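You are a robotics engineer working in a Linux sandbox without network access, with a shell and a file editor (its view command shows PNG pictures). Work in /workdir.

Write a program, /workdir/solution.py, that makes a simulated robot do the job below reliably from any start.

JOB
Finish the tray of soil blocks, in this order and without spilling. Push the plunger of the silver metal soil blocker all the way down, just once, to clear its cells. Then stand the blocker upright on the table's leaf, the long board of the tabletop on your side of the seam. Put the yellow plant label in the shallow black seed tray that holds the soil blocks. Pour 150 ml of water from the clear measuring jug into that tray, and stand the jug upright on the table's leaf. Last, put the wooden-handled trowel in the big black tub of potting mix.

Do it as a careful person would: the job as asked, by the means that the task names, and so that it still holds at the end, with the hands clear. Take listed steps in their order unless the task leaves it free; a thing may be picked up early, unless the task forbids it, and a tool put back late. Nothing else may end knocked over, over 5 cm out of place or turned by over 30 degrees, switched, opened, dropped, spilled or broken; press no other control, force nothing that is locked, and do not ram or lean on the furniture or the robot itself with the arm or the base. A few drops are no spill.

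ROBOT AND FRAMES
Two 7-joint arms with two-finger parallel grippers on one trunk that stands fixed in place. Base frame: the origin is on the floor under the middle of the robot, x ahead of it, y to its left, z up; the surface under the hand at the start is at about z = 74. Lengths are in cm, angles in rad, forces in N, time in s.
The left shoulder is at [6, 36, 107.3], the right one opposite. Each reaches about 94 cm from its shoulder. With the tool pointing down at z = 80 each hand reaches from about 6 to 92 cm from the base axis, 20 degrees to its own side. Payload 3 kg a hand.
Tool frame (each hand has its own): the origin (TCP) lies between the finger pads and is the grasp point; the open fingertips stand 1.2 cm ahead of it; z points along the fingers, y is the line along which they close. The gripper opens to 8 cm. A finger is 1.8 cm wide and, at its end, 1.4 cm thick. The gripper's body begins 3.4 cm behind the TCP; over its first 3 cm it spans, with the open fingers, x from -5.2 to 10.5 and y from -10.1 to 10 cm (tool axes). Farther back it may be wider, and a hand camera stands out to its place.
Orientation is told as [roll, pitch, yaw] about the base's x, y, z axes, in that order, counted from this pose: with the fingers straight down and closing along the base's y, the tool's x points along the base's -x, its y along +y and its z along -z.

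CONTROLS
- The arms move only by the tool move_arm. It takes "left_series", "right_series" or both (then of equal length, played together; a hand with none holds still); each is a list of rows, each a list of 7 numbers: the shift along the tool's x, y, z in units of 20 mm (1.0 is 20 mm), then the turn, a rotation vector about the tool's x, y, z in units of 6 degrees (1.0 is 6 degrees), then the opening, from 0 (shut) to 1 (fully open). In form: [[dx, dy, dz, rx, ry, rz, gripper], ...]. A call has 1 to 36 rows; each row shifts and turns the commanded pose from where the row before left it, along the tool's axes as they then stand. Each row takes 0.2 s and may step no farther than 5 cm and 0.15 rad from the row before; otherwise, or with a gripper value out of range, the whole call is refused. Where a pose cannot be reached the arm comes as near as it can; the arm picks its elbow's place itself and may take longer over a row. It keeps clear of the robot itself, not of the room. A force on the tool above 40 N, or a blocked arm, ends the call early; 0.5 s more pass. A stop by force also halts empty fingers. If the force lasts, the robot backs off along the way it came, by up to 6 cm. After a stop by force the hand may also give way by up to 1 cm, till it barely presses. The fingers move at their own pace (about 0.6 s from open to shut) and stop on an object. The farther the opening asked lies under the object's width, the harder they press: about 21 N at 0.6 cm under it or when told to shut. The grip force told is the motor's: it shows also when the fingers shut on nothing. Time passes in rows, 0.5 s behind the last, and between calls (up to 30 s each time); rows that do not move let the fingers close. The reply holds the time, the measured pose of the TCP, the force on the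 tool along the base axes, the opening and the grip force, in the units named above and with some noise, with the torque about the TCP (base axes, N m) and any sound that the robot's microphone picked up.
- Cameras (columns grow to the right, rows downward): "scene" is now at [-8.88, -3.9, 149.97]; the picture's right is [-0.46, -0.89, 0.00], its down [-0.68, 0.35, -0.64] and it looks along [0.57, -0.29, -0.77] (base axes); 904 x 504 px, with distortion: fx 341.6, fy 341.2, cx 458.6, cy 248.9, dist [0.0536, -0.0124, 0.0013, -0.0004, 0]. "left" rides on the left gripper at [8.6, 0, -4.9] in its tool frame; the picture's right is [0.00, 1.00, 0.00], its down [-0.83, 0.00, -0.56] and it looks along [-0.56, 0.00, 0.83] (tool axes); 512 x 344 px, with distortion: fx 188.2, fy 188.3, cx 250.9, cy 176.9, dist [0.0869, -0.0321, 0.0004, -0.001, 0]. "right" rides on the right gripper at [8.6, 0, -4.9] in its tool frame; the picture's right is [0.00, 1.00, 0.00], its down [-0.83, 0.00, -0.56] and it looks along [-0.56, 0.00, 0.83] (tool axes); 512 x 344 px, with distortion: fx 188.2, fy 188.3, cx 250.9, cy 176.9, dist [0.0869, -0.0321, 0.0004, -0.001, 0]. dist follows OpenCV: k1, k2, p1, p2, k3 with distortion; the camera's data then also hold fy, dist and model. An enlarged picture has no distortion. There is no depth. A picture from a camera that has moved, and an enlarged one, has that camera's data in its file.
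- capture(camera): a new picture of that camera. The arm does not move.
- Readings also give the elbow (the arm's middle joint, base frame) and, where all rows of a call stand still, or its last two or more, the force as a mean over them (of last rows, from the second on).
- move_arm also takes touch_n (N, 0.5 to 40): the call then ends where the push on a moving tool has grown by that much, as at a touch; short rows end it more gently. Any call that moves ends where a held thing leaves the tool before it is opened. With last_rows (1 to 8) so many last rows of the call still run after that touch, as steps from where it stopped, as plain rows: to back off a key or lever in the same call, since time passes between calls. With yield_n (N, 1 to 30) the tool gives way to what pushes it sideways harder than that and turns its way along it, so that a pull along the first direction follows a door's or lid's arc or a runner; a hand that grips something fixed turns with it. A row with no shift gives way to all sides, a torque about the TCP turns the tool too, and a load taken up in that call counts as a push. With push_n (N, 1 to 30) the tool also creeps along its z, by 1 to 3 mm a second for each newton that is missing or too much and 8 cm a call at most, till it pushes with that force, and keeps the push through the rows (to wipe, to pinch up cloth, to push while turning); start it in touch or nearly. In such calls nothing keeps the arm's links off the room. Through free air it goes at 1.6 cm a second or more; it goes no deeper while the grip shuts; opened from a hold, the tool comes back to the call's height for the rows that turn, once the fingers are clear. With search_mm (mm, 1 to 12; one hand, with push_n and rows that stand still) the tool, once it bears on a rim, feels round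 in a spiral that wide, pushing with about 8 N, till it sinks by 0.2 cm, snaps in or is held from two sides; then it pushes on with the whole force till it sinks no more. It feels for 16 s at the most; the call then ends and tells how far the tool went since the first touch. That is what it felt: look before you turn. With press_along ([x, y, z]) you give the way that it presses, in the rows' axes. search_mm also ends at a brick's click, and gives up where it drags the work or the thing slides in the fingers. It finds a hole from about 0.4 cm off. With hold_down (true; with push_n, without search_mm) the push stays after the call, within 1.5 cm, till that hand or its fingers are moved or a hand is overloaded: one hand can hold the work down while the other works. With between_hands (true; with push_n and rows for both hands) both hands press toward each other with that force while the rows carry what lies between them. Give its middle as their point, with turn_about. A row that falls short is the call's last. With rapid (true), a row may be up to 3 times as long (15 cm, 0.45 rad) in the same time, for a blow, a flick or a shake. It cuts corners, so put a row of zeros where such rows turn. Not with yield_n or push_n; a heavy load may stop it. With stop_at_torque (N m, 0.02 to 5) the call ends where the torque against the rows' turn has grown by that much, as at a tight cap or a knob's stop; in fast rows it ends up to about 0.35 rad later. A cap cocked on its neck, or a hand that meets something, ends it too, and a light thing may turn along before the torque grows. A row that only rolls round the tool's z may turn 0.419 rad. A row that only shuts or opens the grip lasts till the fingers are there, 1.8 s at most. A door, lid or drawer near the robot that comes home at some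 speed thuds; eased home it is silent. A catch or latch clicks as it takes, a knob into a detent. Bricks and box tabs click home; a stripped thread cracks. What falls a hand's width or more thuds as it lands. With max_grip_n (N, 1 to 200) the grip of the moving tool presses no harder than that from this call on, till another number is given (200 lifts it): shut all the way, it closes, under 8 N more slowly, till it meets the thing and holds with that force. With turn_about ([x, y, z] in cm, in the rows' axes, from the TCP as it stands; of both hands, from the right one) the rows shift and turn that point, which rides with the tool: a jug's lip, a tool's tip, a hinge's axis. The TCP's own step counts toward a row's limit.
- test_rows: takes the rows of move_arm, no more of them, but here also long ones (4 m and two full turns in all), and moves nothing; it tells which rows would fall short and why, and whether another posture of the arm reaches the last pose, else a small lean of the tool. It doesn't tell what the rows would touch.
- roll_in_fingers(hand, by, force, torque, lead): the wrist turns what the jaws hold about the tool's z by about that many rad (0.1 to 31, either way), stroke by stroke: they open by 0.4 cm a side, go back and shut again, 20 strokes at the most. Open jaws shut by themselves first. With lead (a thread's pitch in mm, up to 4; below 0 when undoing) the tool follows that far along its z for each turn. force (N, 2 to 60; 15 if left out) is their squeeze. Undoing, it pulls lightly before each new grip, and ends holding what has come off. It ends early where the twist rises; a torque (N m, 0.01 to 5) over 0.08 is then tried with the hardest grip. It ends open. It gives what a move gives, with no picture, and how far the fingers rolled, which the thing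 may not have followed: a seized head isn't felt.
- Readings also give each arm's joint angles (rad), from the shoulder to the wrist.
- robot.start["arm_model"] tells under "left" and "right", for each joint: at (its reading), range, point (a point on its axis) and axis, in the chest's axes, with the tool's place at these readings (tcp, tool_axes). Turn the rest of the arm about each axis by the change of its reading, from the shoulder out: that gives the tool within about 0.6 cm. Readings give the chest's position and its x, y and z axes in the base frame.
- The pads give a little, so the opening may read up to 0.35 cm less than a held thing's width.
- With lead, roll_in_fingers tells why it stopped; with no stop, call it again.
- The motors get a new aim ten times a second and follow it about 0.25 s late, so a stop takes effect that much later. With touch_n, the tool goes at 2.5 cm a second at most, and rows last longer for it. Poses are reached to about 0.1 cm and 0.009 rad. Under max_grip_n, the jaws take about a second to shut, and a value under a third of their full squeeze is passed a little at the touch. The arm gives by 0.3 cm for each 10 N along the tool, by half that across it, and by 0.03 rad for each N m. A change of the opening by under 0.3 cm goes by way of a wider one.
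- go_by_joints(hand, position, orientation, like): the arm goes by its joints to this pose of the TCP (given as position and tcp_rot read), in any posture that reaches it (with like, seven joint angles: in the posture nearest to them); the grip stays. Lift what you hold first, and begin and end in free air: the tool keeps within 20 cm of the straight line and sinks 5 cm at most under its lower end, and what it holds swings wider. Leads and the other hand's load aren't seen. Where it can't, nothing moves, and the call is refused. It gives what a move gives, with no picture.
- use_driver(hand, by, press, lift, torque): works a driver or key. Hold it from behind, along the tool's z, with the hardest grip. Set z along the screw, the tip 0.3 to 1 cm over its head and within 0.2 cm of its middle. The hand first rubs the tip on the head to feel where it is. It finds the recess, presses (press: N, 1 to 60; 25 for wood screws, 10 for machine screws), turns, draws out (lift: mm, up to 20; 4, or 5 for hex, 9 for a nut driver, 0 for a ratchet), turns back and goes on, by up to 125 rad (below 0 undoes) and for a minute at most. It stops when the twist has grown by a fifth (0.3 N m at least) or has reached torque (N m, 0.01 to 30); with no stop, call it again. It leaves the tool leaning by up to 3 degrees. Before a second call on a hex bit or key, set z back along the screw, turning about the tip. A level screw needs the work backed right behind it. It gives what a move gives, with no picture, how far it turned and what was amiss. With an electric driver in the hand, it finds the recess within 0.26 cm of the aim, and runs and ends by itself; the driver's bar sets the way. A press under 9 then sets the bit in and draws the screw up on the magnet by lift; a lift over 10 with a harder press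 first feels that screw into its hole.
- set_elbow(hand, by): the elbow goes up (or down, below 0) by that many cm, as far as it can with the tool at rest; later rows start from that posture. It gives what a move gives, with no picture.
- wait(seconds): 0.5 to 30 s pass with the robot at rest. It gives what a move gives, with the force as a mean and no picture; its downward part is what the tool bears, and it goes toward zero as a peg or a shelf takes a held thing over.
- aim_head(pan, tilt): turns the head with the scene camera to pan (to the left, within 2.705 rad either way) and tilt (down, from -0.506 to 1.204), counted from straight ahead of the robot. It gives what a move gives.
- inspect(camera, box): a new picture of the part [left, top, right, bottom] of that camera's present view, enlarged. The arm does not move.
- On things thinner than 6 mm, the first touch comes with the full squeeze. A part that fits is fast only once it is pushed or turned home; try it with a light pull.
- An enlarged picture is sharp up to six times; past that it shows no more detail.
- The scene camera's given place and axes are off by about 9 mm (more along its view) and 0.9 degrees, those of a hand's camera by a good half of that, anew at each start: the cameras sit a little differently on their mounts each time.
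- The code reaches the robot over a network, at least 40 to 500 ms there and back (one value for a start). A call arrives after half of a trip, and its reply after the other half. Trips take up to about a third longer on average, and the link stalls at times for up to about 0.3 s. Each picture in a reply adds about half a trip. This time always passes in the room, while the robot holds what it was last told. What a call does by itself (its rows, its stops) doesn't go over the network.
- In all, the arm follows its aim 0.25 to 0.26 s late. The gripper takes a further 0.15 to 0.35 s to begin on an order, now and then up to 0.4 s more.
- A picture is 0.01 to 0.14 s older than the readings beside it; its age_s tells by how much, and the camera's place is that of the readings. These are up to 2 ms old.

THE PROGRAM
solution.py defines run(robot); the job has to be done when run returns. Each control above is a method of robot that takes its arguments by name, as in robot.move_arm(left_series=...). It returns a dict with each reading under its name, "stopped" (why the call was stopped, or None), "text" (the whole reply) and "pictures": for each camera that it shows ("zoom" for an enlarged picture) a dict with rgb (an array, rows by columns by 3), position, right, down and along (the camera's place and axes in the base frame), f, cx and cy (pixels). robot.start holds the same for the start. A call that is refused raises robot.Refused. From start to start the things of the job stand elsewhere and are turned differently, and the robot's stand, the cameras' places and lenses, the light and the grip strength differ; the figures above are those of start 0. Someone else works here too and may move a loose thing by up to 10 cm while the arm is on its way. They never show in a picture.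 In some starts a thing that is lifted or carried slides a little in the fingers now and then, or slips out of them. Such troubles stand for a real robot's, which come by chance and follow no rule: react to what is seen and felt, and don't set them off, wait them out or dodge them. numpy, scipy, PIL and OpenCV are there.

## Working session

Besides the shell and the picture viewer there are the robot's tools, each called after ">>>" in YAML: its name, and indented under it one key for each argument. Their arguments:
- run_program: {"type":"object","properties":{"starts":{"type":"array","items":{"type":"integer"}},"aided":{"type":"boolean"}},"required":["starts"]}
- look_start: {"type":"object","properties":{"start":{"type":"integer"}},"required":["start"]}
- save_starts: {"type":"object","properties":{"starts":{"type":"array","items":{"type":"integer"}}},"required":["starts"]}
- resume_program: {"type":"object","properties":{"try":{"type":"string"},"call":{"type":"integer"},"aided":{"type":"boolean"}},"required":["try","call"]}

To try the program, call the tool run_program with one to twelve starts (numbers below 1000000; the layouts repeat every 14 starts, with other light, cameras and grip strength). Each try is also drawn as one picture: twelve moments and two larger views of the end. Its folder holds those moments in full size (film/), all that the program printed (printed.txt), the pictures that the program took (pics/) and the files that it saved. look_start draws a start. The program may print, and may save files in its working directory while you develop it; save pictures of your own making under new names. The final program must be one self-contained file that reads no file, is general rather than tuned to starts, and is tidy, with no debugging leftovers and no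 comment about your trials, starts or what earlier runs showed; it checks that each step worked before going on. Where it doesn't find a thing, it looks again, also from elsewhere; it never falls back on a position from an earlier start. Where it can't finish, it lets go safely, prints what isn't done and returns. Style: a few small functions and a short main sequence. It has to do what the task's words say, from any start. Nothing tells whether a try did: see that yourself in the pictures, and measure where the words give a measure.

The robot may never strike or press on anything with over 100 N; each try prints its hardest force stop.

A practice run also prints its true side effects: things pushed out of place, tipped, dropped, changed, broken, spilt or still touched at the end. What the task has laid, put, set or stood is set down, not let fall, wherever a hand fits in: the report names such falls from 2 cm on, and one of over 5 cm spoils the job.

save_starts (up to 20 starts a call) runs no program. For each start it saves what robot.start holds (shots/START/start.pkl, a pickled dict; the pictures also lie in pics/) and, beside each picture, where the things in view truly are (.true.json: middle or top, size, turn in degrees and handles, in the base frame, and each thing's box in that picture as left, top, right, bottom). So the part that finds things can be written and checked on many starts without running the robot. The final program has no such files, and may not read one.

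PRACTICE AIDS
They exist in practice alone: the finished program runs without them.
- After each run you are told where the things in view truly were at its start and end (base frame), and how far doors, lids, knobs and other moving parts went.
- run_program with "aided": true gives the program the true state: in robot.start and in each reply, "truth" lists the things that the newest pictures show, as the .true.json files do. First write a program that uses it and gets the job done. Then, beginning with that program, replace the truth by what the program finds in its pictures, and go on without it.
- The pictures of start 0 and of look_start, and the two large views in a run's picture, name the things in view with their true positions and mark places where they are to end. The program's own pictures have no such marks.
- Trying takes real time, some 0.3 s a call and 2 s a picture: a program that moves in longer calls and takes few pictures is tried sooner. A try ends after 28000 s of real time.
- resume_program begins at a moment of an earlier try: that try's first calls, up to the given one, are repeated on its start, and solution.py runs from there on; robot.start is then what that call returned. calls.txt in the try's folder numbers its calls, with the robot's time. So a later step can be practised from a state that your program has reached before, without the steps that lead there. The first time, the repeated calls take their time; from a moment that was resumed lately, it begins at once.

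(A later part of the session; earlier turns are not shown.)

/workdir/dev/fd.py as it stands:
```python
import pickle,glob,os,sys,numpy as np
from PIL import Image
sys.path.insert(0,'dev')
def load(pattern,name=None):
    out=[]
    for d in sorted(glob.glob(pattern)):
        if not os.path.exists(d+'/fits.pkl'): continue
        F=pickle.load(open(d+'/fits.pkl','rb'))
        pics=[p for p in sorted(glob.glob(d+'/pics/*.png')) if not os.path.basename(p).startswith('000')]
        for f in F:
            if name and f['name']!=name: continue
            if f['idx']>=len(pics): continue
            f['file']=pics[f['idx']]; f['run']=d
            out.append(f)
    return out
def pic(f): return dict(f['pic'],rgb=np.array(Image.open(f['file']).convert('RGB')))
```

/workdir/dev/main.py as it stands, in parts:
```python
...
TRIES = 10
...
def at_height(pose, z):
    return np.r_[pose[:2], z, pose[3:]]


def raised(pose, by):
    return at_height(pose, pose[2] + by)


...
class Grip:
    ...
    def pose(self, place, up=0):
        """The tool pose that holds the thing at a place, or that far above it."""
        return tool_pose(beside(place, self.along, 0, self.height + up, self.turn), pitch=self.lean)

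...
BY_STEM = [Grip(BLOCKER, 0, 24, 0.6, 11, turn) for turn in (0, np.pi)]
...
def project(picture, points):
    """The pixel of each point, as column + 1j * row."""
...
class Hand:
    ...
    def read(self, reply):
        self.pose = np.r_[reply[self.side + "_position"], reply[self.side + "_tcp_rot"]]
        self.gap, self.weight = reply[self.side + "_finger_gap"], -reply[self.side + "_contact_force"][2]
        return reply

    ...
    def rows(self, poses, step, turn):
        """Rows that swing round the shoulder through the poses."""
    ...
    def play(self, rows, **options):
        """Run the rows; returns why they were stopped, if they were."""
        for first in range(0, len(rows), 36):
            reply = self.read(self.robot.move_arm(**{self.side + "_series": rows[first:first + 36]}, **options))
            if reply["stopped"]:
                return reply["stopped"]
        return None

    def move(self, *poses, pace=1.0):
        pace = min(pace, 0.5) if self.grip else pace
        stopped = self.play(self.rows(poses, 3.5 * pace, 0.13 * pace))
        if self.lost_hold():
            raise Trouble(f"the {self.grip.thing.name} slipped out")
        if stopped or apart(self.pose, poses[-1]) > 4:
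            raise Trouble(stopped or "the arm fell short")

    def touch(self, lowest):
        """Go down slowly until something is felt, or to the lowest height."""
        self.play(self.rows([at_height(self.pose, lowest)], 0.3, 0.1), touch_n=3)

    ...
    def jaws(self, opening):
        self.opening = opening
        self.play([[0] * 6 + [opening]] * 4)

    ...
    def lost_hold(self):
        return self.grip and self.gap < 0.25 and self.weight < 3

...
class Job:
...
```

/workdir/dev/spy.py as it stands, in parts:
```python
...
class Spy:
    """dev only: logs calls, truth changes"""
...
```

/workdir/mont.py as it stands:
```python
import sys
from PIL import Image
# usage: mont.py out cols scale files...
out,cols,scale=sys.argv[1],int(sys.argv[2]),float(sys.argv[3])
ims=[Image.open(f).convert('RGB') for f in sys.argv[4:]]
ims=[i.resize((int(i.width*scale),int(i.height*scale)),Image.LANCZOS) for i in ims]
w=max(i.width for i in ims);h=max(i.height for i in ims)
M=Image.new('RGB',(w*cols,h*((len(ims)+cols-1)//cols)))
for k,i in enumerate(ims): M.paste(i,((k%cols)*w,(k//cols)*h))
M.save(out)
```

```bash
cd /workdir; ls runs/022_start135/pics | grep png | tr '\n' ' '; grep -E "FIT.*leaf" runs/02[12]_*/spy.txt | cut -c6-140; for r in 132 133 139; do ./sp 022_start$r "STEP lay_trowel" "STEP withdraw" 175 | grep -B4 -A1 "met something"; done
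```

```text
000_left.png 000_right.png 000_scene.png 006_left.png 007_right.png 009_scene.png 013_left.png 020_left.png 032_scene.png 036_left.png 041_left.png 058_scene.png 060_scene.png 062_scene.png 097_scene.png 099_scene.png 101_scene.png 136_scene.png 138_scene.png 140_scene.png 175_scene.png 177_scene.png 179_scene.png 214_scene.png 216_scene.png 218_scene.png 252_scene.png 254_scene.png 256_scene.png 290_scene.png 292_scene.png 294_scene.png 328_scene.png 330_scene.png 332_scene.png 366_scene.png 368_scene.png 370_scene.png 021_start126/spy.txt:FIT where/find_afresh leaf [38.22 17.53 74.   -0.01] q 0.46 err [ 0.97 -0.47 -0.43] 0.7s
021_start137/spy.txt:FIT where/find_afresh leaf [37.47 37.5  74.    0.  ] q 0.45 err [ 0.22 -0.5   0.11] 0.7s
022_start127/spy.txt:FIT where/find_afresh leaf [41.12 25.31 74.   -0.01] q 0.52 err [-1.12  2.31 -0.43] 0.8s
022_start128/spy.txt:FIT where/find_afresh leaf [44.69 62.53 74.   -0.06] q 0.46 err [ 2.44 34.53 -3.26] 0.8s
022_start129/spy.txt:FIT where/find_afresh leaf [37.   26.06 74.   -0.01] q 0.50 err [-0.25 -1.94 -0.65] 0.8s
022_start130/spy.txt:FIT where/find_afresh leaf [36.25 28.12 74.   -0.02] q 0.51 err [-1.    0.12 -1.3 ] 0.9s
022_start131/spy.txt:FIT where/find_afresh leaf [43.84 26.81 74.   -0.03] q 0.45 err [ 1.59  3.81 -1.84] 0.8s
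022_start132/spy.txt:FIT where/find_afresh leaf [39.53 28.31 74.   -0.01] q 0.41 err [-2.72  0.31 -0.54] 0.9s
022_start133/spy.txt:FIT where/find_afresh leaf [37.19 31.22 74.   -0.04] q 0.41 err [-0.06  3.22 -2.06] 0.8s
022_start134/spy.txt:FIT where/find_afresh leaf [36.91 20.53 74.   -0.01] q 0.40 err [-0.34 -2.47 -0.76] 0.8s
022_start135/spy.txt:FIT where/find_afresh leaf [37.38 29.34 74.    0.  ] q 0.49 err [0.12 1.34 0.22] 0.8s
022_start136/spy.txt:FIT where/find_afresh leaf [37.75 34.41 74.   -0.02] q 0.41 err [ 0.5   1.41 -1.3 ] 0.8s
022_start138/spy.txt:FIT where/find_afresh leaf [35.69 29.91 74.    0.02] q 0.36 err [-1.56  1.91  1.09] 0.8s
022_start139/spy.txt:FIT where/find_afresh leaf [40.75 22.78 74.   -0.01] q 0.58 err [-1.5  -0.22 -0.33] 0.8s
FIT see/approach trowel [ 38.59 -24.66  74.     0.01] q 0.43 err [0.49 0.04 0.54] 0.9s
CHOSE trowel clr 5.5 432 right turn 0.00 lean 0.00 [ 37.34 -24.67  84.8    0.     0.     0.01] [ 75.06 -23.55  82.3    0.     0.    -0.01] r [33 33 41 41 70 70 70] tw [-1.1 -1
  #181 move r 669.0 [37.5 -24.54 84.75] [0.0 0.0 0.01] [0.4 0.2 -0.5] gap 4.76 0.0 q [0.6 -0.1 -0.2 2.9 -0.1 0.3 0.4] 
  #182 move r 675.5 [37.57 -24.58 76.73] [-0.00 -0.00 0.01] [-0.7 -0.6 1.2] gap 4.76 0.1 q [0.4 0.3 -0.0 2.9 0.2 0.0 0.2] | stopped in row 28 (right hand): the force on the to
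TROUBLE Trouble('the hand met something above the trowel')
  #183 move r 680.7 [48.23 -52.1 120.11] [-0.00 0.00 -0.00] [-0.5 -0.2 0.0] gap 4.76 0.1 q [0.4 -0.4 -0.6 2.1 -0.3 1.4 -0.1] 
FIT see/approach trowel [ 33.11 -17.11  74.     0.05] q 0.35 err [ 1.01 -0.01 -0.19] 0.8s
CHOSE trowel clr 5.6 432 right turn 0.00 lean 0.00 [ 31.86 -17.17  84.8    0.     0.     0.05] [ 69.68 -24.25  82.3    0.     0.    -0.03] r [31 31 36 36 64 64 64] tw [-1.4 -1
  #154 move r 581.3 [31.96 -17.25 84.62] [0.00 0.0 0.05] [0.3 -0.2 -0.2] gap 4.84 0.0 q [0.6 -0.1 0.0 3.0 0.0 0.3 0.6] 
  #155 move r 588.0 [31.81 -17.28 76.72] [0.00 -0.00 0.05] [0.6 -0.3 0.7] gap 4.83 0.1 q [0.6 0.2 0.0 2.9 -0.0 -0.0 0.6] | stopped in row 30 (right hand): the force on the too
TROUBLE Trouble('the hand met something above the trowel')
  #156 move r 593.8 [48.05 -51.88 120.07] [-0.00 0.00 -0.00] [-0.5 0.1 0.2] gap 4.83 0.2 q [0.4 -0.4 -0.6 2.1 -0.2 1.4 -0.1] 
FIT see/approach trowel [ 38.5  -29.72  74.     0.01] q 0.45 err [ 0.4  -0.02  0.49] 0.8s
CHOSE trowel clr 5.5 432 right turn 0.00 lean 0.00 [ 37.25 -29.73  84.8    0.     0.     0.01] [ 74.4  -28.89  82.3    0.     0.    -0.04] r [31 31 37 37 68 68 68] tw [-1.0 -0
  #166 move r 635.5 [37.25 -29.78 84.89] [0.0 0.0 0.00] [0.5 0.1 0.8] gap 4.87 0.1 q [-0.2 -0.2 0.4 3.0 0.2 0.3 0.1] 
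  #167 move r 642.2 [37.42 -29.73 76.8] [0.00 -0.00 0.00] [0.0 0.2 3.7] gap 4.04 0.0 q [0.1 0.3 -0.0 2.9 -0.6 -0.0 0.6] | stopped in row 30 (right hand): the force on the tool
TROUBLE Trouble('the hand met something above the trowel')
  #168 move r 647.0 [48.2 -51.92 119.85] [0.00 0.00 0.0] [-0.1 -1.0 -0.6] gap 4.86 0.1 q [-0.4 -0.3 0.0 2.1 0.0 1.4 -0.4] 
```

View /workdir/runs/022_start135/film.png

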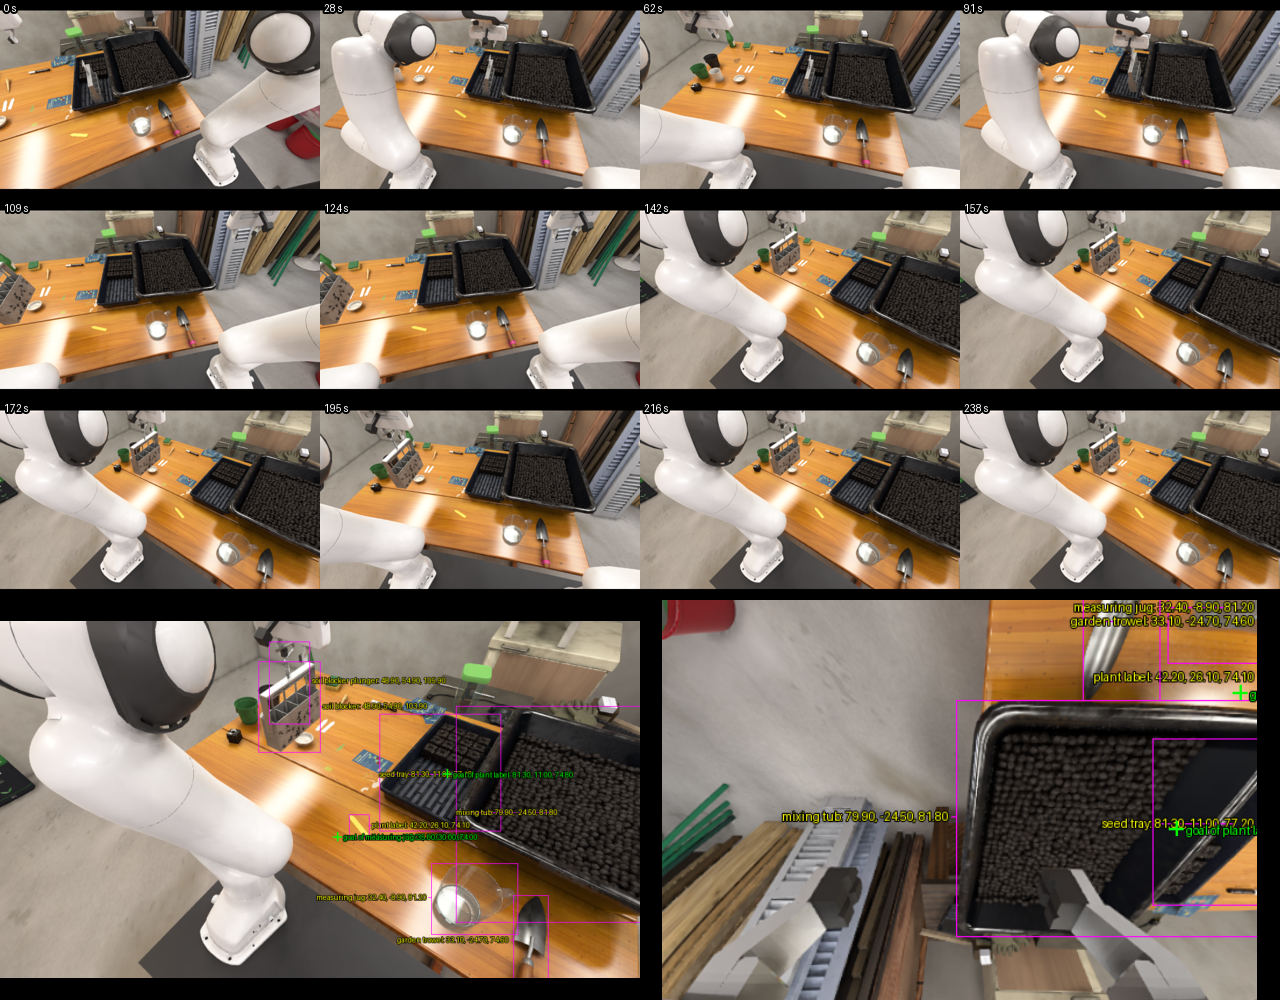

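```bash
cd /workdir; sed -n 40,58p runs/022_start135/calls.txt | cut -c1-110; grep -n -B1 -A6 " 19[0-9]\.[0-9]" runs/022_start131/calls.txt | cut -c1-100 | tail -22; cat > dev/e14.py <<'E'

def run(robot):
    global SPY
    SPY=Spy(robot); job=Job(SPY); L,R=job.hands
    SPY.capture(camera='left'); SPY.aim_head(pan=.2,tilt=.6)
    R.move(np.array([42,0,112,0,.6,0.]),np.array([50,24,104,0,0,.2]))
    p=SPY.capture(camera='right')['pictures']['right']; u=project(p,L.pose[:3])
    SPY.inspect(camera='right',box=[int(u.real-60),max(0,int(u.imag-45)),int(u.real+60),max(90,int(u.imag+45))])
    p=SPY.capture(camera='scene')['pictures']['scene']; u=project(p,L.pose[:3])
    SPY.inspect(camera='scene',box=[int(u.real-60),int(u.imag-45),int(u.real+60),int(u.imag+45)])
E
cat > mke <<'E'
#!/bin/bash
cat dev/main.py dev/spy.py dev/hook.py dev/$1.py > solution.py; python3 -c "import solution" && rm -rf __pycache__
E
chmod +x mke; sed -i '/R.move/d;/camera=.right/d' dev/e14.py; ./mke e14
```

```text
40 98.0 s move_arm
41 99.9 s move_arm
42 104.2 s move_arm
43 105.1 s go_by_joints
44 106.3 s aim_head
45 106.5 s capture
46 109.0 s aim_head
47 109.2 s capture
48 112.0 s aim_head
49 112.2 s capture
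50 113.4 s test_rows
51 113.6 s test_rows
52 113.8 s test_rows
53 114.0 s test_rows
54 114.2 s test_rows
55 114.4 s test_rows
56 114.6 s test_rows
57 114.8 s test_rows
58 115.0 s test_rows
69-69 182.2 s move_arm
70:70 190.3 s move_arm
71:71 191.4 s move_arm
72:72 192.5 s go_by_joints
73:73 192.9 s test_rows
74-74 201.0 s move_arm
75-75 202.2 s move_arm
76-76 205.7 s move_arm
77-77 207.8 s move_arm
78-78 209.9 s move_arm
79-79 210.3 s capture
```

>>> resume_program:
  try: "022_start135"
  call: 37
  aided: true

```text
start 135: the program ran to its end; ended at 90 s after 4 calls; force stops 0; side effects: blocker plunger is still touched; picture: runs/023_start135/film.png
truly, at the start (base frame, cm): soil blocker plunger middle [69.4, 11.8, 85.1], slid to -0.0 (shut 0.0, open 5.3); soil blocker middle [69.3, 11.8, 83.2], turned -180.0 degrees; table leaf top [35.0, 30.0, 74.0], turned 180.0 degrees; plant label middle [42.2, 26.1, 74.1], turned -116.0 degrees; seed tray middle [81.3, 11.0, 77.2], turned 176.0 degrees; measuring jug middle [32.4, -8.9, 81.2], turned -59.0 degrees; garden trowel middle [33.1, -24.7, 74.6], turned -90.0 degrees; mixing tub middle [79.9, -24.5, 81.8], turned 178.0 degrees
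truly, at the end (base frame, cm): soil blocker plunger middle [70.6, 29.6, 95.0], slid to -0.0 (shut 0.0, open 5.3); soil blocker middle [70.6, 29.8, 93.0], turned 179.0 degrees; table leaf top [35.0, 30.0, 74.0], turned 180.0 degrees; plant label middle [42.2, 26.1, 74.1], turned -116.0 degrees; seed tray middle [81.3, 11.0, 77.2], turned 176.0 degrees; measuring jug middle [32.4, -8.9, 81.2], turned -59.0 degrees; garden trowel middle [33.1, -24.7, 74.6], turned -90.0 degrees; mixing tub middle [79.9, -24.5, 81.8], turned 178.0 degrees; seed packet middle [72.1, 36.2, 74.1], turned -4.0 degrees; soil block middle [86.8, 19.4, 76.6], turned 176.0 degrees; soil block middle [86.4, 14.6, 76.6], turned 176.0 degrees; soil block middle [85.9, 9.8, 76.6], turned 176.0 degrees; soil block middle [92.8, 19.0, 76.6], turned 175.0 degrees; soil block middle [92.4, 14.2, 76.6], turned 177.0 degrees; soil block middle [85.5, 5.0, 76.6], turned 176.0 degrees; soil block middle [92.0, 9.4, 76.6], turned 175.0 degrees
truly, parts that move: soil blocker plunger slides from 0 (shut) to 53 (open) mm: -0 at the start, -0 to 53 on the way, -0 at the end
```

```bash
cd /workdir; ls runs/023_start135/pics | grep png; python3 mont.py /tmp/a.png 3 1 runs/022_start135/pics/041_left.png $(ls runs/023_start135/pics/*_left.png | tail -1) runs/023_start135/pics/*zoom*.png
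```

```text
049_left.png
051_scene.png
052_zoom.png
```

View /tmp/a.png

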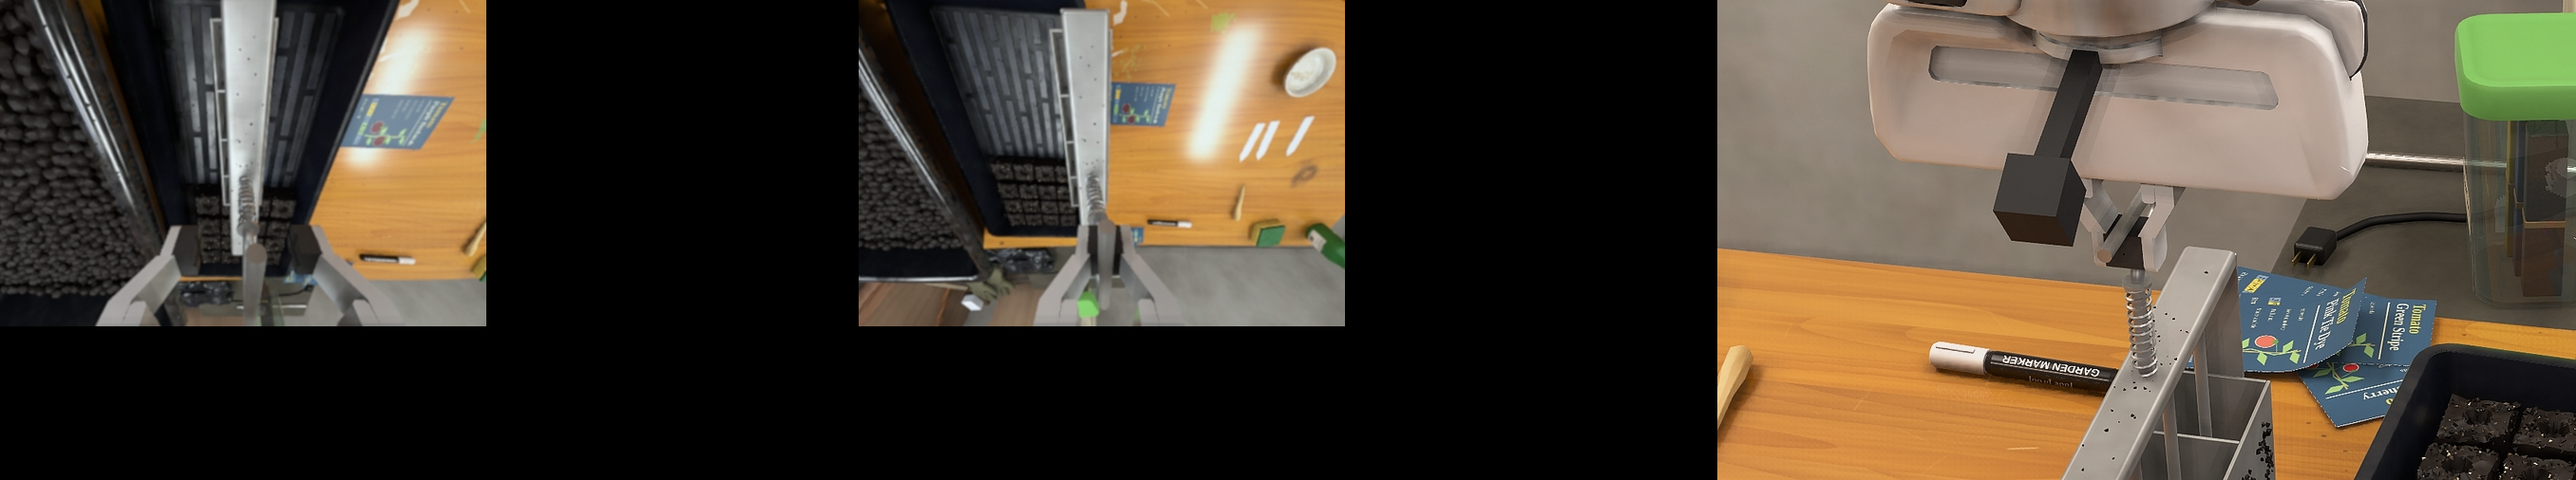

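```bash
cd /workdir; python3 -c "
from PIL import Image
a=Image.open('runs/023_start135/pics/052_zoom.png').crop((340,150,560,400)).resize((660,750),Image.LANCZOS)
b=Image.open('runs/023_start135/pics/049_left.png').crop((170,160,340,344)).resize((690,750),Image.LANCZOS)
c=Image.new('RGB',(1350,750)); c.paste(a,(0,0)); c.paste(b,(660,0)); c.resize((1080,600)).save('/tmp/a.png')"; grep -h -B2 -A3 "held thing left" runs/01[2-9]*/spy.txt runs/02[12]*/spy.txt | grep -B3 -A1 "TRUE soil blocker " | cut -c1-150 | head -40
```

```text
  #36 every row is in reach
CHOSE blocker clr 34.0 8 left turn 0.00 lean 0.00 [ 35.2   75.34 109.     0.     0.     0.  ] [35.2  75.34 98.    0.    0.    0.  ] r [48, 48, 48] tw 
  #37 move l 87.6 [69.79, 28.15, 108.73] [0.0, -0.002, -0.011] [-1.3, 1.0, -6.6] gap 0.03 26.5 q [0.1, 0.3, 0.0, 1.7, -0.0, 1.2, 0.1] stopped in row 1
      TRUE soil blocker [70.3, 28.5, 92.9] 179.0 2
TROUBLE Trouble('stopped in row 12 (left hand): the held thing left the tool; the commanded pose is now the measured one')
  #38 move l 91.3 [69.18, 11.38, 104.12] [-0.002, -0.002, -0.012] [0.4, -0.4, -6.4] gap 0.03 26.7 q [0.3, 0.4, 0.1, 1.6, -0.1, 1.2, 0.4] 
      TRUE soil blocker [70.0, 8.3, 88.6] 179.0 11
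  #39 move l 95.9 [69.29, 11.49, 99.02] [-0.002, -0.002, -0.012] [1.5, 0.8, -2.4] gap 0.03 26.7 q [0.3, 0.5, 0.1, 1.6, -0.1, 1.0, 0.4] stopped in row 
```

View /tmp/a.png

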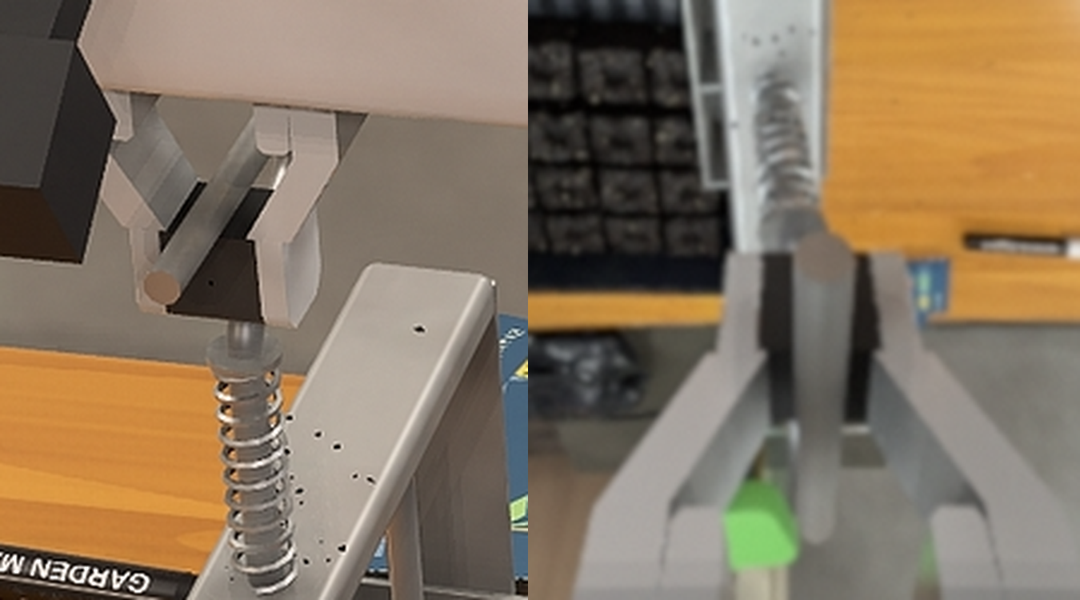

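```bash
cd /workdir; cat > dev/e14.py <<'E'

def run(robot):
    global SPY
    SPY=Spy(robot); job=Job(SPY); L,R=job.hands
    L.opening=0; L.grip=BY_STEM[0]
    p=np.array([35.2,75.3,109,0,0,0])
    L.move(p,at_height(p,104))
    for i in range(4): L.play([[0]*7]*2)
    L.touch(94)
    L.play([[0]*7]*2)
    L.touch(L.pose[2]-1.2)
    L.grip=None
    L.jaws(.6); SPY.capture(camera='left')
    L.touch(L.pose[2]+8)
    SPY.capture(camera='left')
E
./mke e14
```

```text
(no output)
```

>>> resume_program:
  try: "022_start135"
  call: 37
  aided: true

```text
start 135: the program crashed; ended at 95 s after 1 calls; force stops 0; side effects: blocker plunger is still touched; picture: runs/024_start135/film.png
truly, at the start (base frame, cm): soil blocker plunger middle [69.4, 11.8, 85.1], slid to -0.0 (shut 0.0, open 5.3); soil blocker middle [69.3, 11.8, 83.2], turned -180.0 degrees; table leaf top [35.0, 30.0, 74.0], turned 180.0 degrees; plant label middle [42.2, 26.1, 74.1], turned -116.0 degrees; seed tray middle [81.3, 11.0, 77.2], turned 176.0 degrees; measuring jug middle [32.4, -8.9, 81.2], turned -59.0 degrees; garden trowel middle [33.1, -24.7, 74.6], turned -90.0 degrees; mixing tub middle [79.9, -24.5, 81.8], turned 178.0 degrees
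truly, at the end (base frame, cm): soil blocker plunger middle [47.9, 68.7, 94.9], slid to -0.0 (shut 0.0, open 5.3); soil blocker middle [47.9, 68.6, 92.9], turned -180.0 degrees; table leaf top [35.0, 30.0, 74.0], turned 180.0 degrees; plant label middle [42.2, 26.1, 74.1], turned -116.0 degrees; seed tray middle [81.3, 11.0, 77.2], turned 176.0 degrees; measuring jug middle [32.4, -8.9, 81.2], turned -59.0 degrees; garden trowel middle [33.1, -24.7, 74.6], turned -90.0 degrees; mixing tub middle [79.9, -24.5, 81.8], turned 178.0 degrees; seed dish middle [67.0, 66.0, 75.3], turned 180.0 degrees; mouldy soil block middle [52.0, 91.0, 76.1], turned -160.0 degrees
truly, parts that move: soil blocker plunger slides from 0 (shut) to 53 (open) mm: -0 at the start, -0 to -0 on the way, -0 at the end
Traceback (most recent call last):
  File "solution.py", line 826, in run
    L.move(p,at_height(p,104))
    ~~~~~~^^^^^^^^^^^^^^^^^^^^
  File "solution.py", line 308, in move
    raise Trouble(stopped or "the arm fell short")
<run_path>.Trouble: stopped in row 7 (left hand): the held thing left the tool; the commanded pose is now the measured one
```

```bash
cd /workdir; ./sp 024_start135 "#1" "XXX" 200
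```

```text
  #1 move l 94.5 [46.78 69.23 108.73] [-0.00 0.0 0.00] [-1.6 1.8 -6.2] gap 0.01 26.5 q [-0.4 -0.1 -0.3 2.1 -0.0 1.1 -0.7] stopped in row 7 (left hand): the held thing left the tool; the commanded pose
      TRUE soil blocker [46.7 69.5 93.0] -180.0 2
```

```bash
cd /workdir; python3 - <<'E'
s=open('dev/main.py').read()
s=s.replace('''    def move(self, *poses, pace=1.0):
        pace = min(pace, 0.5) if self.grip else pace
        stopped = self.play(self.rows(poses, 3.5 * pace, 0.13 * pace))
''','''    def follow(self, poses, step, turn, **options):
        """Go through the poses, and start anew if the held thing has only shifted in the fingers."""
        for _ in range(TRIES):
            stopped = self.play(self.rows(poses, step, turn), **options)
            if self.lost_hold() or "left the tool" not in str(stopped):
                break
        return stopped

    def move(self, *poses, pace=1.0):
        pace = min(pace, 0.5) if self.grip else pace
        stopped = self.follow(poses, 3.5 * pace, 0.13 * pace)
''')
s=s.replace("self.play(self.rows([at_height(self.pose, lowest)], 0.3, 0.1), touch_n=3)","self.follow([at_height(self.pose, lowest)], 0.3, 0.1, touch_n=3)")
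open('dev/main.py','w').write(s)
E
./mke e14
```

```text
(no output)
```

>>> resume_program:
  try: "022_start135"
  call: 37
  aided: true

```text
start 135: the program ran to its end; ended at 117 s after 12 calls; force stops 0; side effects: none; picture: runs/025_start135/film.png
truly, at the start (base frame, cm): soil blocker plunger middle [69.4, 11.8, 85.1], slid to -0.0 (shut 0.0, open 5.3); soil blocker middle [69.3, 11.8, 83.2], turned -180.0 degrees; table leaf top [35.0, 30.0, 74.0], turned 180.0 degrees; plant label middle [42.2, 26.1, 74.1], turned -116.0 degrees; seed tray middle [81.3, 11.0, 77.2], turned 176.0 degrees; measuring jug middle [32.4, -8.9, 81.2], turned -59.0 degrees; garden trowel middle [33.1, -24.7, 74.6], turned -90.0 degrees; mixing tub middle [79.9, -24.5, 81.8], turned 178.0 degrees
truly, at the end (base frame, cm): soil blocker plunger middle [35.4, 75.4, 84.7], slid to -0.0 (shut 0.0, open 5.3); soil blocker middle [35.3, 75.4, 82.7], turned -180.0 degrees; table leaf top [35.0, 30.0, 74.0], turned 180.0 degrees; plant label middle [42.2, 26.1, 74.1], turned -116.0 degrees; seed tray middle [81.3, 11.0, 77.2], turned 176.0 degrees; measuring jug middle [32.4, -8.9, 81.2], turned -59.0 degrees; garden trowel middle [33.1, -24.7, 74.6], turned -90.0 degrees; mixing tub middle [79.9, -24.5, 81.8], turned 178.0 degrees; mouldy soil block middle [52.0, 91.0, 76.1], turned -160.0 degrees; vermiculite cup middle [65.0, 82.0, 78.3], turned 180.0 degrees
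truly, parts that move: soil blocker plunger slides from 0 (shut) to 53 (open) mm: -0 at the start, -0 to -0 on the way, -0 at the end
```

```bash
cd /workdir; ./sp 025_start135 "#1" "XXX" 190;  python3 mont.py /tmp/a.png 2 1 runs/025_start135/pics/*_left.png
```

```text
  #1 move l 96.5 [35.11 75.36 104.14] [-0.00 -0.00 0.00] [0.1 0.1 -6.9] gap 0.6 37.7 q [-0.5 -0.2 -0.5 2.3 -0.1 1.0 -0.9] 
      TRUE soil blocker [35.8 75.2 89.0] 180.0 2
  #2 move l 97.6 [35.12 75.37 104.11] [-0.00 0.0 0.00] [0.0 -0.08 -6.63] gap 0.6 38.3 q [-0.5 -0.2 -0.5 2.3 -0.1 1.0 -0.9] 
  #3 move l 98.7 [35.12 75.37 104.11] [-0.00 0.0 0.00] [0.24 -0.11 -6.68] gap 0.6 38.0 q [-0.5 -0.2 -0.5 2.3 -0.1 1.0 -0.9] 
  #4 move l 99.8 [35.12 75.37 104.11] [-0.00 0.0 0.00] [-0.01 -0.12 -6.55] gap 0.6 38.1 q [-0.5 -0.2 -0.5 2.3 -0.1 1.0 -0.9] 
  #5 move l 100.9 [35.12 75.37 104.11] [-0.00 0.0 0.00] [0.0 -0.05 -6.76] gap 0.6 38.2 q [-0.5 -0.2 -0.5 2.3 -0.1 1.0 -0.9] 
  #6 move l 105.8 [35.23 75.37 98.2] [-0.00 0.0 0.00] [0.2 0.1 -7.1] gap 0.6 38.2 q [-0.5 -0.1 -0.5 2.4 -0.0 0.8 -0.9] stopped in row 21 (left hand): the force on the tool changed by as much
      TRUE soil blocker [35.6 75.3 83.1] 180.0 1
  #7 move l 106.9 [35.24 75.36 98.21] [-0.00 0.0 0.00] [-0.02 -0.08 -6.44] gap 0.6 37.9 q [-0.5 -0.1 -0.5 2.4 -0.0 0.8 -0.9] 
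  #8 move l 108.3 [35.16 75.39 97.95] [-0.00 -0.00 0.00] [0.3 0.0 -6.0] gap 0.6 38.2 q [-0.5 -0.1 -0.5 2.4 -0.0 0.8 -0.9] stopped in row 3 (left hand): the force on the tool changed by as mu
      TRUE soil blocker [35.3 75.4 82.8] 180.0 0
  #9 move l 110.4 [35.21 75.38 98.0] [0.00 0.0 -0.00] [0.14 0.29 -0.96] gap 4.79 0.1 q [-0.5 -0.1 -0.5 2.4 -0.0 0.8 -0.9] 
  #11 move l 116.8 [35.17 75.31 106.05] [0.00 0.0 -0.00] [0.0 0.1 0.2] gap 4.79 0.0 q [-0.5 -0.2 -0.5 2.3 -0.1 1.0 -0.9] 
```

View /tmp/a.png

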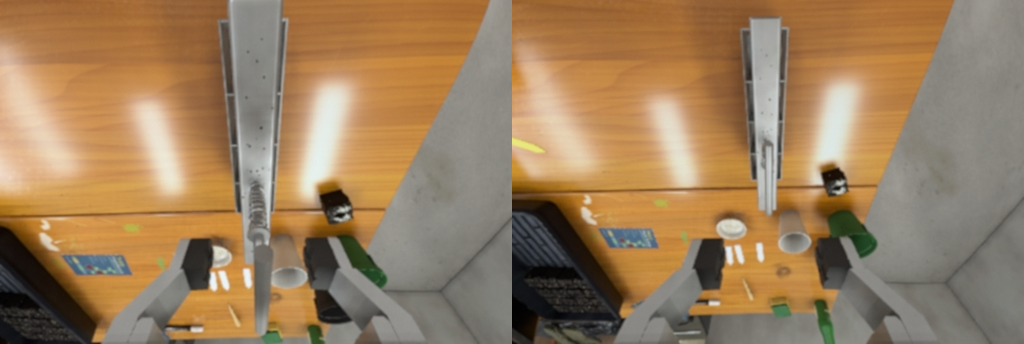

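```bash
cd /workdir; cat > dev/e14.py <<'E'

def run(robot):
    global SPY
    SPY=Spy(robot); job=Job(SPY); L,R=job.hands
    L.opening=.6; p=L.pose
    for i in range(4):
        L.move(raised(p,2.5),pace=.15)
        if L.weight<2: break
        L.move(p,pace=.15)
        L.jaws(1)
        SPY.capture(camera='left')
    L.touch(L.pose[2]+8)
    SPY.capture(camera='left')
E
./mke e14
```

```text
(no output)
```

>>> resume_program:
  try: "022_start135"
  call: 40
  aided: true

```text
start 135: the program ran to its end; ended at 109 s after 3 calls; force stops 0; side effects: none; picture: runs/026_start135/film.png
truly, at the start (base frame, cm): soil blocker plunger middle [69.4, 11.8, 85.1], slid to -0.0 (shut 0.0, open 5.3); soil blocker middle [69.3, 11.8, 83.2], turned -180.0 degrees; table leaf top [35.0, 30.0, 74.0], turned 180.0 degrees; plant label middle [42.2, 26.1, 74.1], turned -116.0 degrees; seed tray middle [81.3, 11.0, 77.2], turned 176.0 degrees; measuring jug middle [32.4, -8.9, 81.2], turned -59.0 degrees; garden trowel middle [33.1, -24.7, 74.6], turned -90.0 degrees; mixing tub middle [79.9, -24.5, 81.8], turned 178.0 degrees
truly, at the end (base frame, cm): soil blocker plunger middle [64.3, 29.8, 84.8], slid to -0.0 (shut 0.0, open 5.3); soil blocker middle [64.2, 29.8, 82.8], turned 173.0 degrees; table leaf top [35.0, 30.0, 74.0], turned 180.0 degrees; plant label middle [42.2, 26.1, 74.1], turned -116.0 degrees; seed tray middle [81.3, 10.9, 77.2], turned 176.0 degrees; measuring jug middle [32.4, -8.9, 81.2], turned -59.0 degrees; garden trowel middle [33.1, -24.7, 74.6], turned -90.0 degrees; mixing tub middle [79.9, -24.5, 81.8], turned 178.0 degrees; seed packet middle [72.1, 36.2, 74.1], turned -4.0 degrees; soil block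 middle [86.8, 19.4, 76.6], turned 176.0 degrees; soil block middle [86.4, 14.6, 76.6], turned 176.0 degrees; soil block middle [85.9, 9.8, 76.6], turned 176.0 degrees
truly, parts that move: soil blocker plunger slides from 0 (shut) to 53 (open) mm: -0 at the start, -0 to -0 on the way, -0 at the end
```

```bash
cd /workdir; ./sp 026_start135 "#1" "XXX" 130;  python3 mont.py /tmp/a.png 3 .8 runs/026_start135/pics/*_left.png; cat > dev/e15.py <<'E'

def run(robot):
    global SPY
    SPY=Spy(robot); job=Job(SPY); L,R=job.hands
    like=[0.257, -0.051, 0.084, 1.799, 0.003, 1.391, 0.339]
    for p in (L.pose,L.rest):
        try: L.read(SPY.go_by_joints(hand='left',position=p[:3].tolist(),orientation=p[3:].tolist(),like=like))
        except robot.Refused as e: print(e)
E
./mke e15
```

```text
  #1 move l 102.9 [63.84 31.32 100.94] [-0.00 -0.00 -0.00] [-0.5 0.1 -0.4] gap 4.79 0.1 q [0.0 0.2 0.0 2.0 -0.0 0.9 0.1] 
      TRUE soil blocker [64.2 29.8 82.8] 173.0 1
  #2 move l 109.0 [63.84 31.34 109.09] [-0.00 -0.00 -0.00] [0.5 0.5 0.4] gap 4.79 0.0 q [0.0 0.1 0.0 1.9 0.0 1.1 0.1] 
```

>>> resume_program:
  try: "022_start131"
  call: 80

```text
start 131: the program ran to its end; ended at 224 s after 2 calls; force stops 1, the hardest at 40 N; side effects: none; picture: runs/027_start131/film.png
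truly, at the start (base frame, cm): soil blocker plunger middle [74.4, 6.8, 85.1], slid to -0.0 (shut 0.0, open 5.3); soil blocker middle [74.3, 6.8, 83.2], turned -180.0 degrees; table leaf top [40.0, 25.0, 74.0], turned 180.0 degrees; plant label middle [37.6, 27.0, 74.1], turned 118.0 degrees; seed tray middle [86.3, 6.0, 77.2], turned 176.0 degrees; measuring jug middle [33.0, 1.7, 81.2], turned 143.0 degrees; garden trowel middle [38.1, -29.7, 74.6], turned -90.0 degrees; mixing tub middle [84.9, -29.5, 81.8], turned 178.0 degrees
truly, at the end (base frame, cm): soil blocker plunger middle [43.7, 72.8, 84.7], slid to -0.0 (shut 0.0, open 5.3); soil blocker middle [43.6, 72.8, 82.7], turned 178.0 degrees; table leaf top [40.0, 25.0, 74.0], turned 180.0 degrees; plant label middle [72.7, 3.2, 74.5], turned 86.0 degrees; seed tray middle [86.3, 6.0, 77.2], turned 176.0 degrees; measuring jug middle [33.0, 1.7, 81.2], turned 143.0 degrees; garden trowel middle [38.1, -29.7, 74.6], turned -90.0 degrees; mixing tub middle [84.9, -29.5, 81.8], turned 178.0 degrees
truly, parts that move: soil blocker plunger slides from 0 (shut) to 53 (open) mm: -0 at the start, -0 to 53 on the way, -0 at the end
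```

```bash
cd /workdir; ./sp 027_start131 "#1" "XXX" 130; ./sp 022_start131 "STEP lay_label" "STEP water" 130 | grep " l " | head -12;  tail -5 runs/022_start131/spy.txt | cut -c1-150
```

```text
  #1 go_b l 219.9 [72.79 5.97 105.03] [0.0 -0.00 -1.63] [-0.8 1.0 -0.2] gap 4.81 0.0 q [-0.2 0.8 1.0 1.2 -0.7 1.4 -0.9] 
  #2 go_b l 223.3 [47.98 52.01 119.96] [-0.00 -0.00 0.00] [-0.2 0.2 -0.5] gap 4.81 0.2 q [0.2 -0.4 -0.5 2.1 -0.2 1.4 -0.2] 
  #43 move l 120.5 [48.07 51.99 120.11] [0.00 0.00 0.0] [0.8 0.8 0.0] gap 4.8 0.0 q [-0.2 -0.4 -0.2 2.1 -0.1 1.4 -0.3] 
  #44 go_b l 122.0 [48.0 51.95 119.98] [0.00 0.00 0.0] [-0.3 -0.2 0.2] gap 4.8 0.0 q [0.1 -0.4 -0.4 2.1 -0.1 1.4 -0.2] 
  #47 move l 129.6 [60.11 8.42 110.17] [-0.00 0.0 -0.09] [-1.0 -0.1 0.3] gap 4.8 0.0 q [0.4 0.2 0.0 1.8 -0.0 1.2 0.4] 
  #50 move l 135.6 [38.27 30.4 84.65] [0.00 -0.00 -1.12] [0.5 0.3 0.0] gap 4.8 0.1 q [0.4 -0.1 -0.3 3.0 -0.1 0.3 -0.9] 
  #53 move l 138.2 [36.38 29.37 84.66] [0.0 0.0 -1.08] [0.1 -0.7 0.5] gap 4.8 0.1 q [0.4 -0.2 -0.3 3.0 -0.1 0.3 -0.8] 
  #54 move l 145.7 [36.33 29.35 75.24] [0.0 0.0 -1.08] [0.3 -0.3 0.5] gap 4.79 0.1 q [0.2 0.3 0.1 2.9 0.3 -0.1 -1.1] | stopped in 
  #56 move l 148.6 [36.33 29.35 75.24] [0.0 -0.00 -1.08] [-0.07 -0.04 0.01] gap 1.73 24.0 q [0.2 0.3 0.1 2.9 0.3 -0.1 -1.1] 
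  #57 move l 150.4 [36.31 29.31 77.63] [0.0 0.0 -1.08] [-0.6 0.6 -0.2] gap 1.73 23.9 q [0.3 0.2 0.0 2.9 0.3 0.0 -1.1] 
  #58 move l 153.3 [36.34 29.38 92.25] [-0.00 0.0 -1.08] [-0.2 -1.2 0.4] gap 1.73 23.7 q [0.5 -0.5 -0.3 3.0 -0.2 0.6 -0.7] 
  #60 move l 157.1 [46.93 39.92 92.04] [0.00 -0.64 -1.57] [-0.5 -0.9 -0.2] gap 1.73 24.5 q [1.2 -0.4 -1.5 2.6 0.2 0.8 -2.1] 
  #65 move l 174.3 [46.98 39.96 92.02] [0.00 -0.64 -1.57] [0.38 -0.15 0.05] gap 3.2 0.0 q [1.2 -0.4 -1.5 2.6 0.2 0.8 -2.1] 
  #66 move l 176.0 [47.0 39.19 91.14] [0.00 -0.64 -1.57] [0.1 0.1 0.1] gap 3.2 0.0 q [1.3 -0.4 -1.6 2.6 0.3 0.8 -2.1] 
TROUBLE Trouble('the arm fell short')
  #92 move l 226.0 [72.94, 6.91, 109.68] [0.012, -0.014, -1.623] [0.0, -0.2, -0.3] gap 4.8 0.1 q [2.9, -1.1, -1.6, 1.1, -1.2, 1.7, -0.8] left hand out
TROUBLE Trouble('the arm fell short')
  #93 move l 231.1 [47.87, 51.94, 120.05] [0.0, -0.002, -0.002] [0.4, -0.6, 0.5] gap 4.8 0.0 q [1.2, -1.1, -1.0, 2.0, -0.9, 1.8, 0.4] stops so far: 1,
  #94 go_b l 234.0 [47.97, 52.04, 120.0] [-0.002, -0.002, -0.002] [-0.5, -0.4, 0.2] gap 4.8 0.1 q [0.1, -0.4, -0.4, 2.1, -0.1, 1.4, -0.2] stops so far
```

View /tmp/a.png

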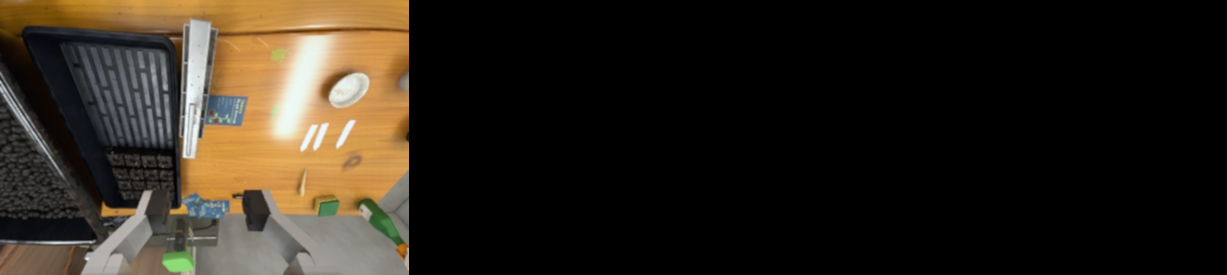

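```bash
cd /workdir; grep -E "FIT (see/app|check).*trowel" runs/02[12]_*/spy.txt | sed -e 's/runs.0..//' -e 's/.spy.txt:FIT//' -e 's/trowel.*q/q/' | cut -c1-90; cat dev/ov.py; python3 - <<'E'
import sys; sys.path.insert(0,'dev')
from fd import *; from ov import *; import main
f=load('runs/022_start128','leaf')[0]; g=load('runs/022_start132','leaf')[0]
print(f['file'])
E
```

```text
_start126 see/approach q 0.43 err [ 0.1  -0.03 -0.43] 0.9s
_start126 check_unmoved/pick q 0.25 err [ 0.52 -0.03 -0.43] 0.1s
_start137 see/approach q 0.37 err [ 0.24 -0.02 -0.43] 0.9s
_start137 check_unmoved/pick q 0.23 err [ 0.95  0.03 -0.43] 0.1s
_start127 see/approach q 0.43 err [ 0.31 -0.07  0.38] 1.0s
_start127 check_unmoved/lower_onto q 0.24 err [ 1.05 -0.07  0.38] 0.1s
_start130 see/approach q 0.37 err [ 0.24 -0.    0.32] 0.9s
_start130 check_unmoved/lower_onto q 0.23 err [ 0.67 -0.    0.32] 0.1s
_start132 see/approach q 0.43 err [0.49 0.04 0.54] 0.9s
_start132 see/approach q 0.54 err [-0.12  0.18  0.81] 0.9s
_start132 check_unmoved/lower_onto q 0.17 err [-0.58  0.04  0.81] 0.1s
_start133 see/approach q 0.38 err [ 0.29 -0.05  0.1 ] 0.8s
_start133 check_unmoved/lower_onto q 0.09 err [ 1.52 -5.87 -2.9 ] 0.1s
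_start133 see/approach q 0.35 err [ 1.01 -0.01 -0.19] 0.8s
_start133 see/approach q 0.57 err [-0.3   0.08 -0.19] 0.8s
_start133 check_unmoved/lower_onto q 0.21 err [-0.91 -0.01 -0.19] 0.1s
_start134 see/approach q 0.36 err [ 0.29 -0.07  0.32] 0.7s
_start134 check_unmoved/lower_onto q 0.23 err [0.38 0.03 0.32] 0.1s
_start136 see/approach q 0.45 err [ 0.2  -0.03  0.05] 0.8s
_start136 check_unmoved/lower_onto q 0.23 err [ 1.09 -0.03  0.05] 0.1s
_start138 see/approach q 0.45 err [ 0.15 -0.05  0.  ] 0.8s
_start138 check_unmoved/lower_onto q 0.24 err [ 0.38 -0.    0.  ] 0.1s
_start139 see/approach q 0.45 err [ 0.4  -0.02  0.49] 0.8s
_start139 see/approach q 0.36 err [ 0.12 -0.07  1.03] 0.8s
_start139 see/approach q 0.45 err [ 0.31 -0.07 -0.05] 0.8s
_start139 check_unmoved/lower_onto q 0.27 err [ 1.15 -0.07 -0.05] 0.1s
_start139 see/approach q 0.44 err [ 0.3  -0.01  0.76] 0.8s
_start139 check_unmoved/lower_onto q 0.24 err [ 1.1  -0.06  0.76] 0.1s
import sys,cv2,numpy as np
sys.path.insert(0,'dev')
from fd import *
import importlib
def draw(M,thing,p,place,scale=2,col=(255,0,0),im=None):
    if im is None: im=cv2.resize(p['rgb'],None,fx=scale,fy=scale,interpolation=cv2.INTER_CUBIC)
    px=M.project(p,thing.outline(place,p['position']))[0]
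    for a,b in px:
        m=(a+b)/2; d=(b-a)/abs(b-a)*1.2
        P=lambda c:(int(((c.real+.5)*scale-.5)*16),int(((c.imag+.5)*scale-.5)*16))
        if abs(m)<2000: cv2.line(im,P(m-d),P(m+d),col,1,cv2.LINE_AA,4)
    return im
def mont(ims,cols,out):
    h=max(i.shape[0] for i in ims); w=max(i.shape[1] for i in ims)
    M=np.zeros((h*((len(ims)+cols-1)//cols),w*cols,3),np.uint8)
    for k,i in enumerate(ims): M[(k//cols)*h:(k//cols)*h+i.shape[0],(k%cols)*w:(k%cols)*w+i.shape[1]]=i
    Image.fromarray(M).save(out)
runs/022_start128/pics/009_scene.png
```

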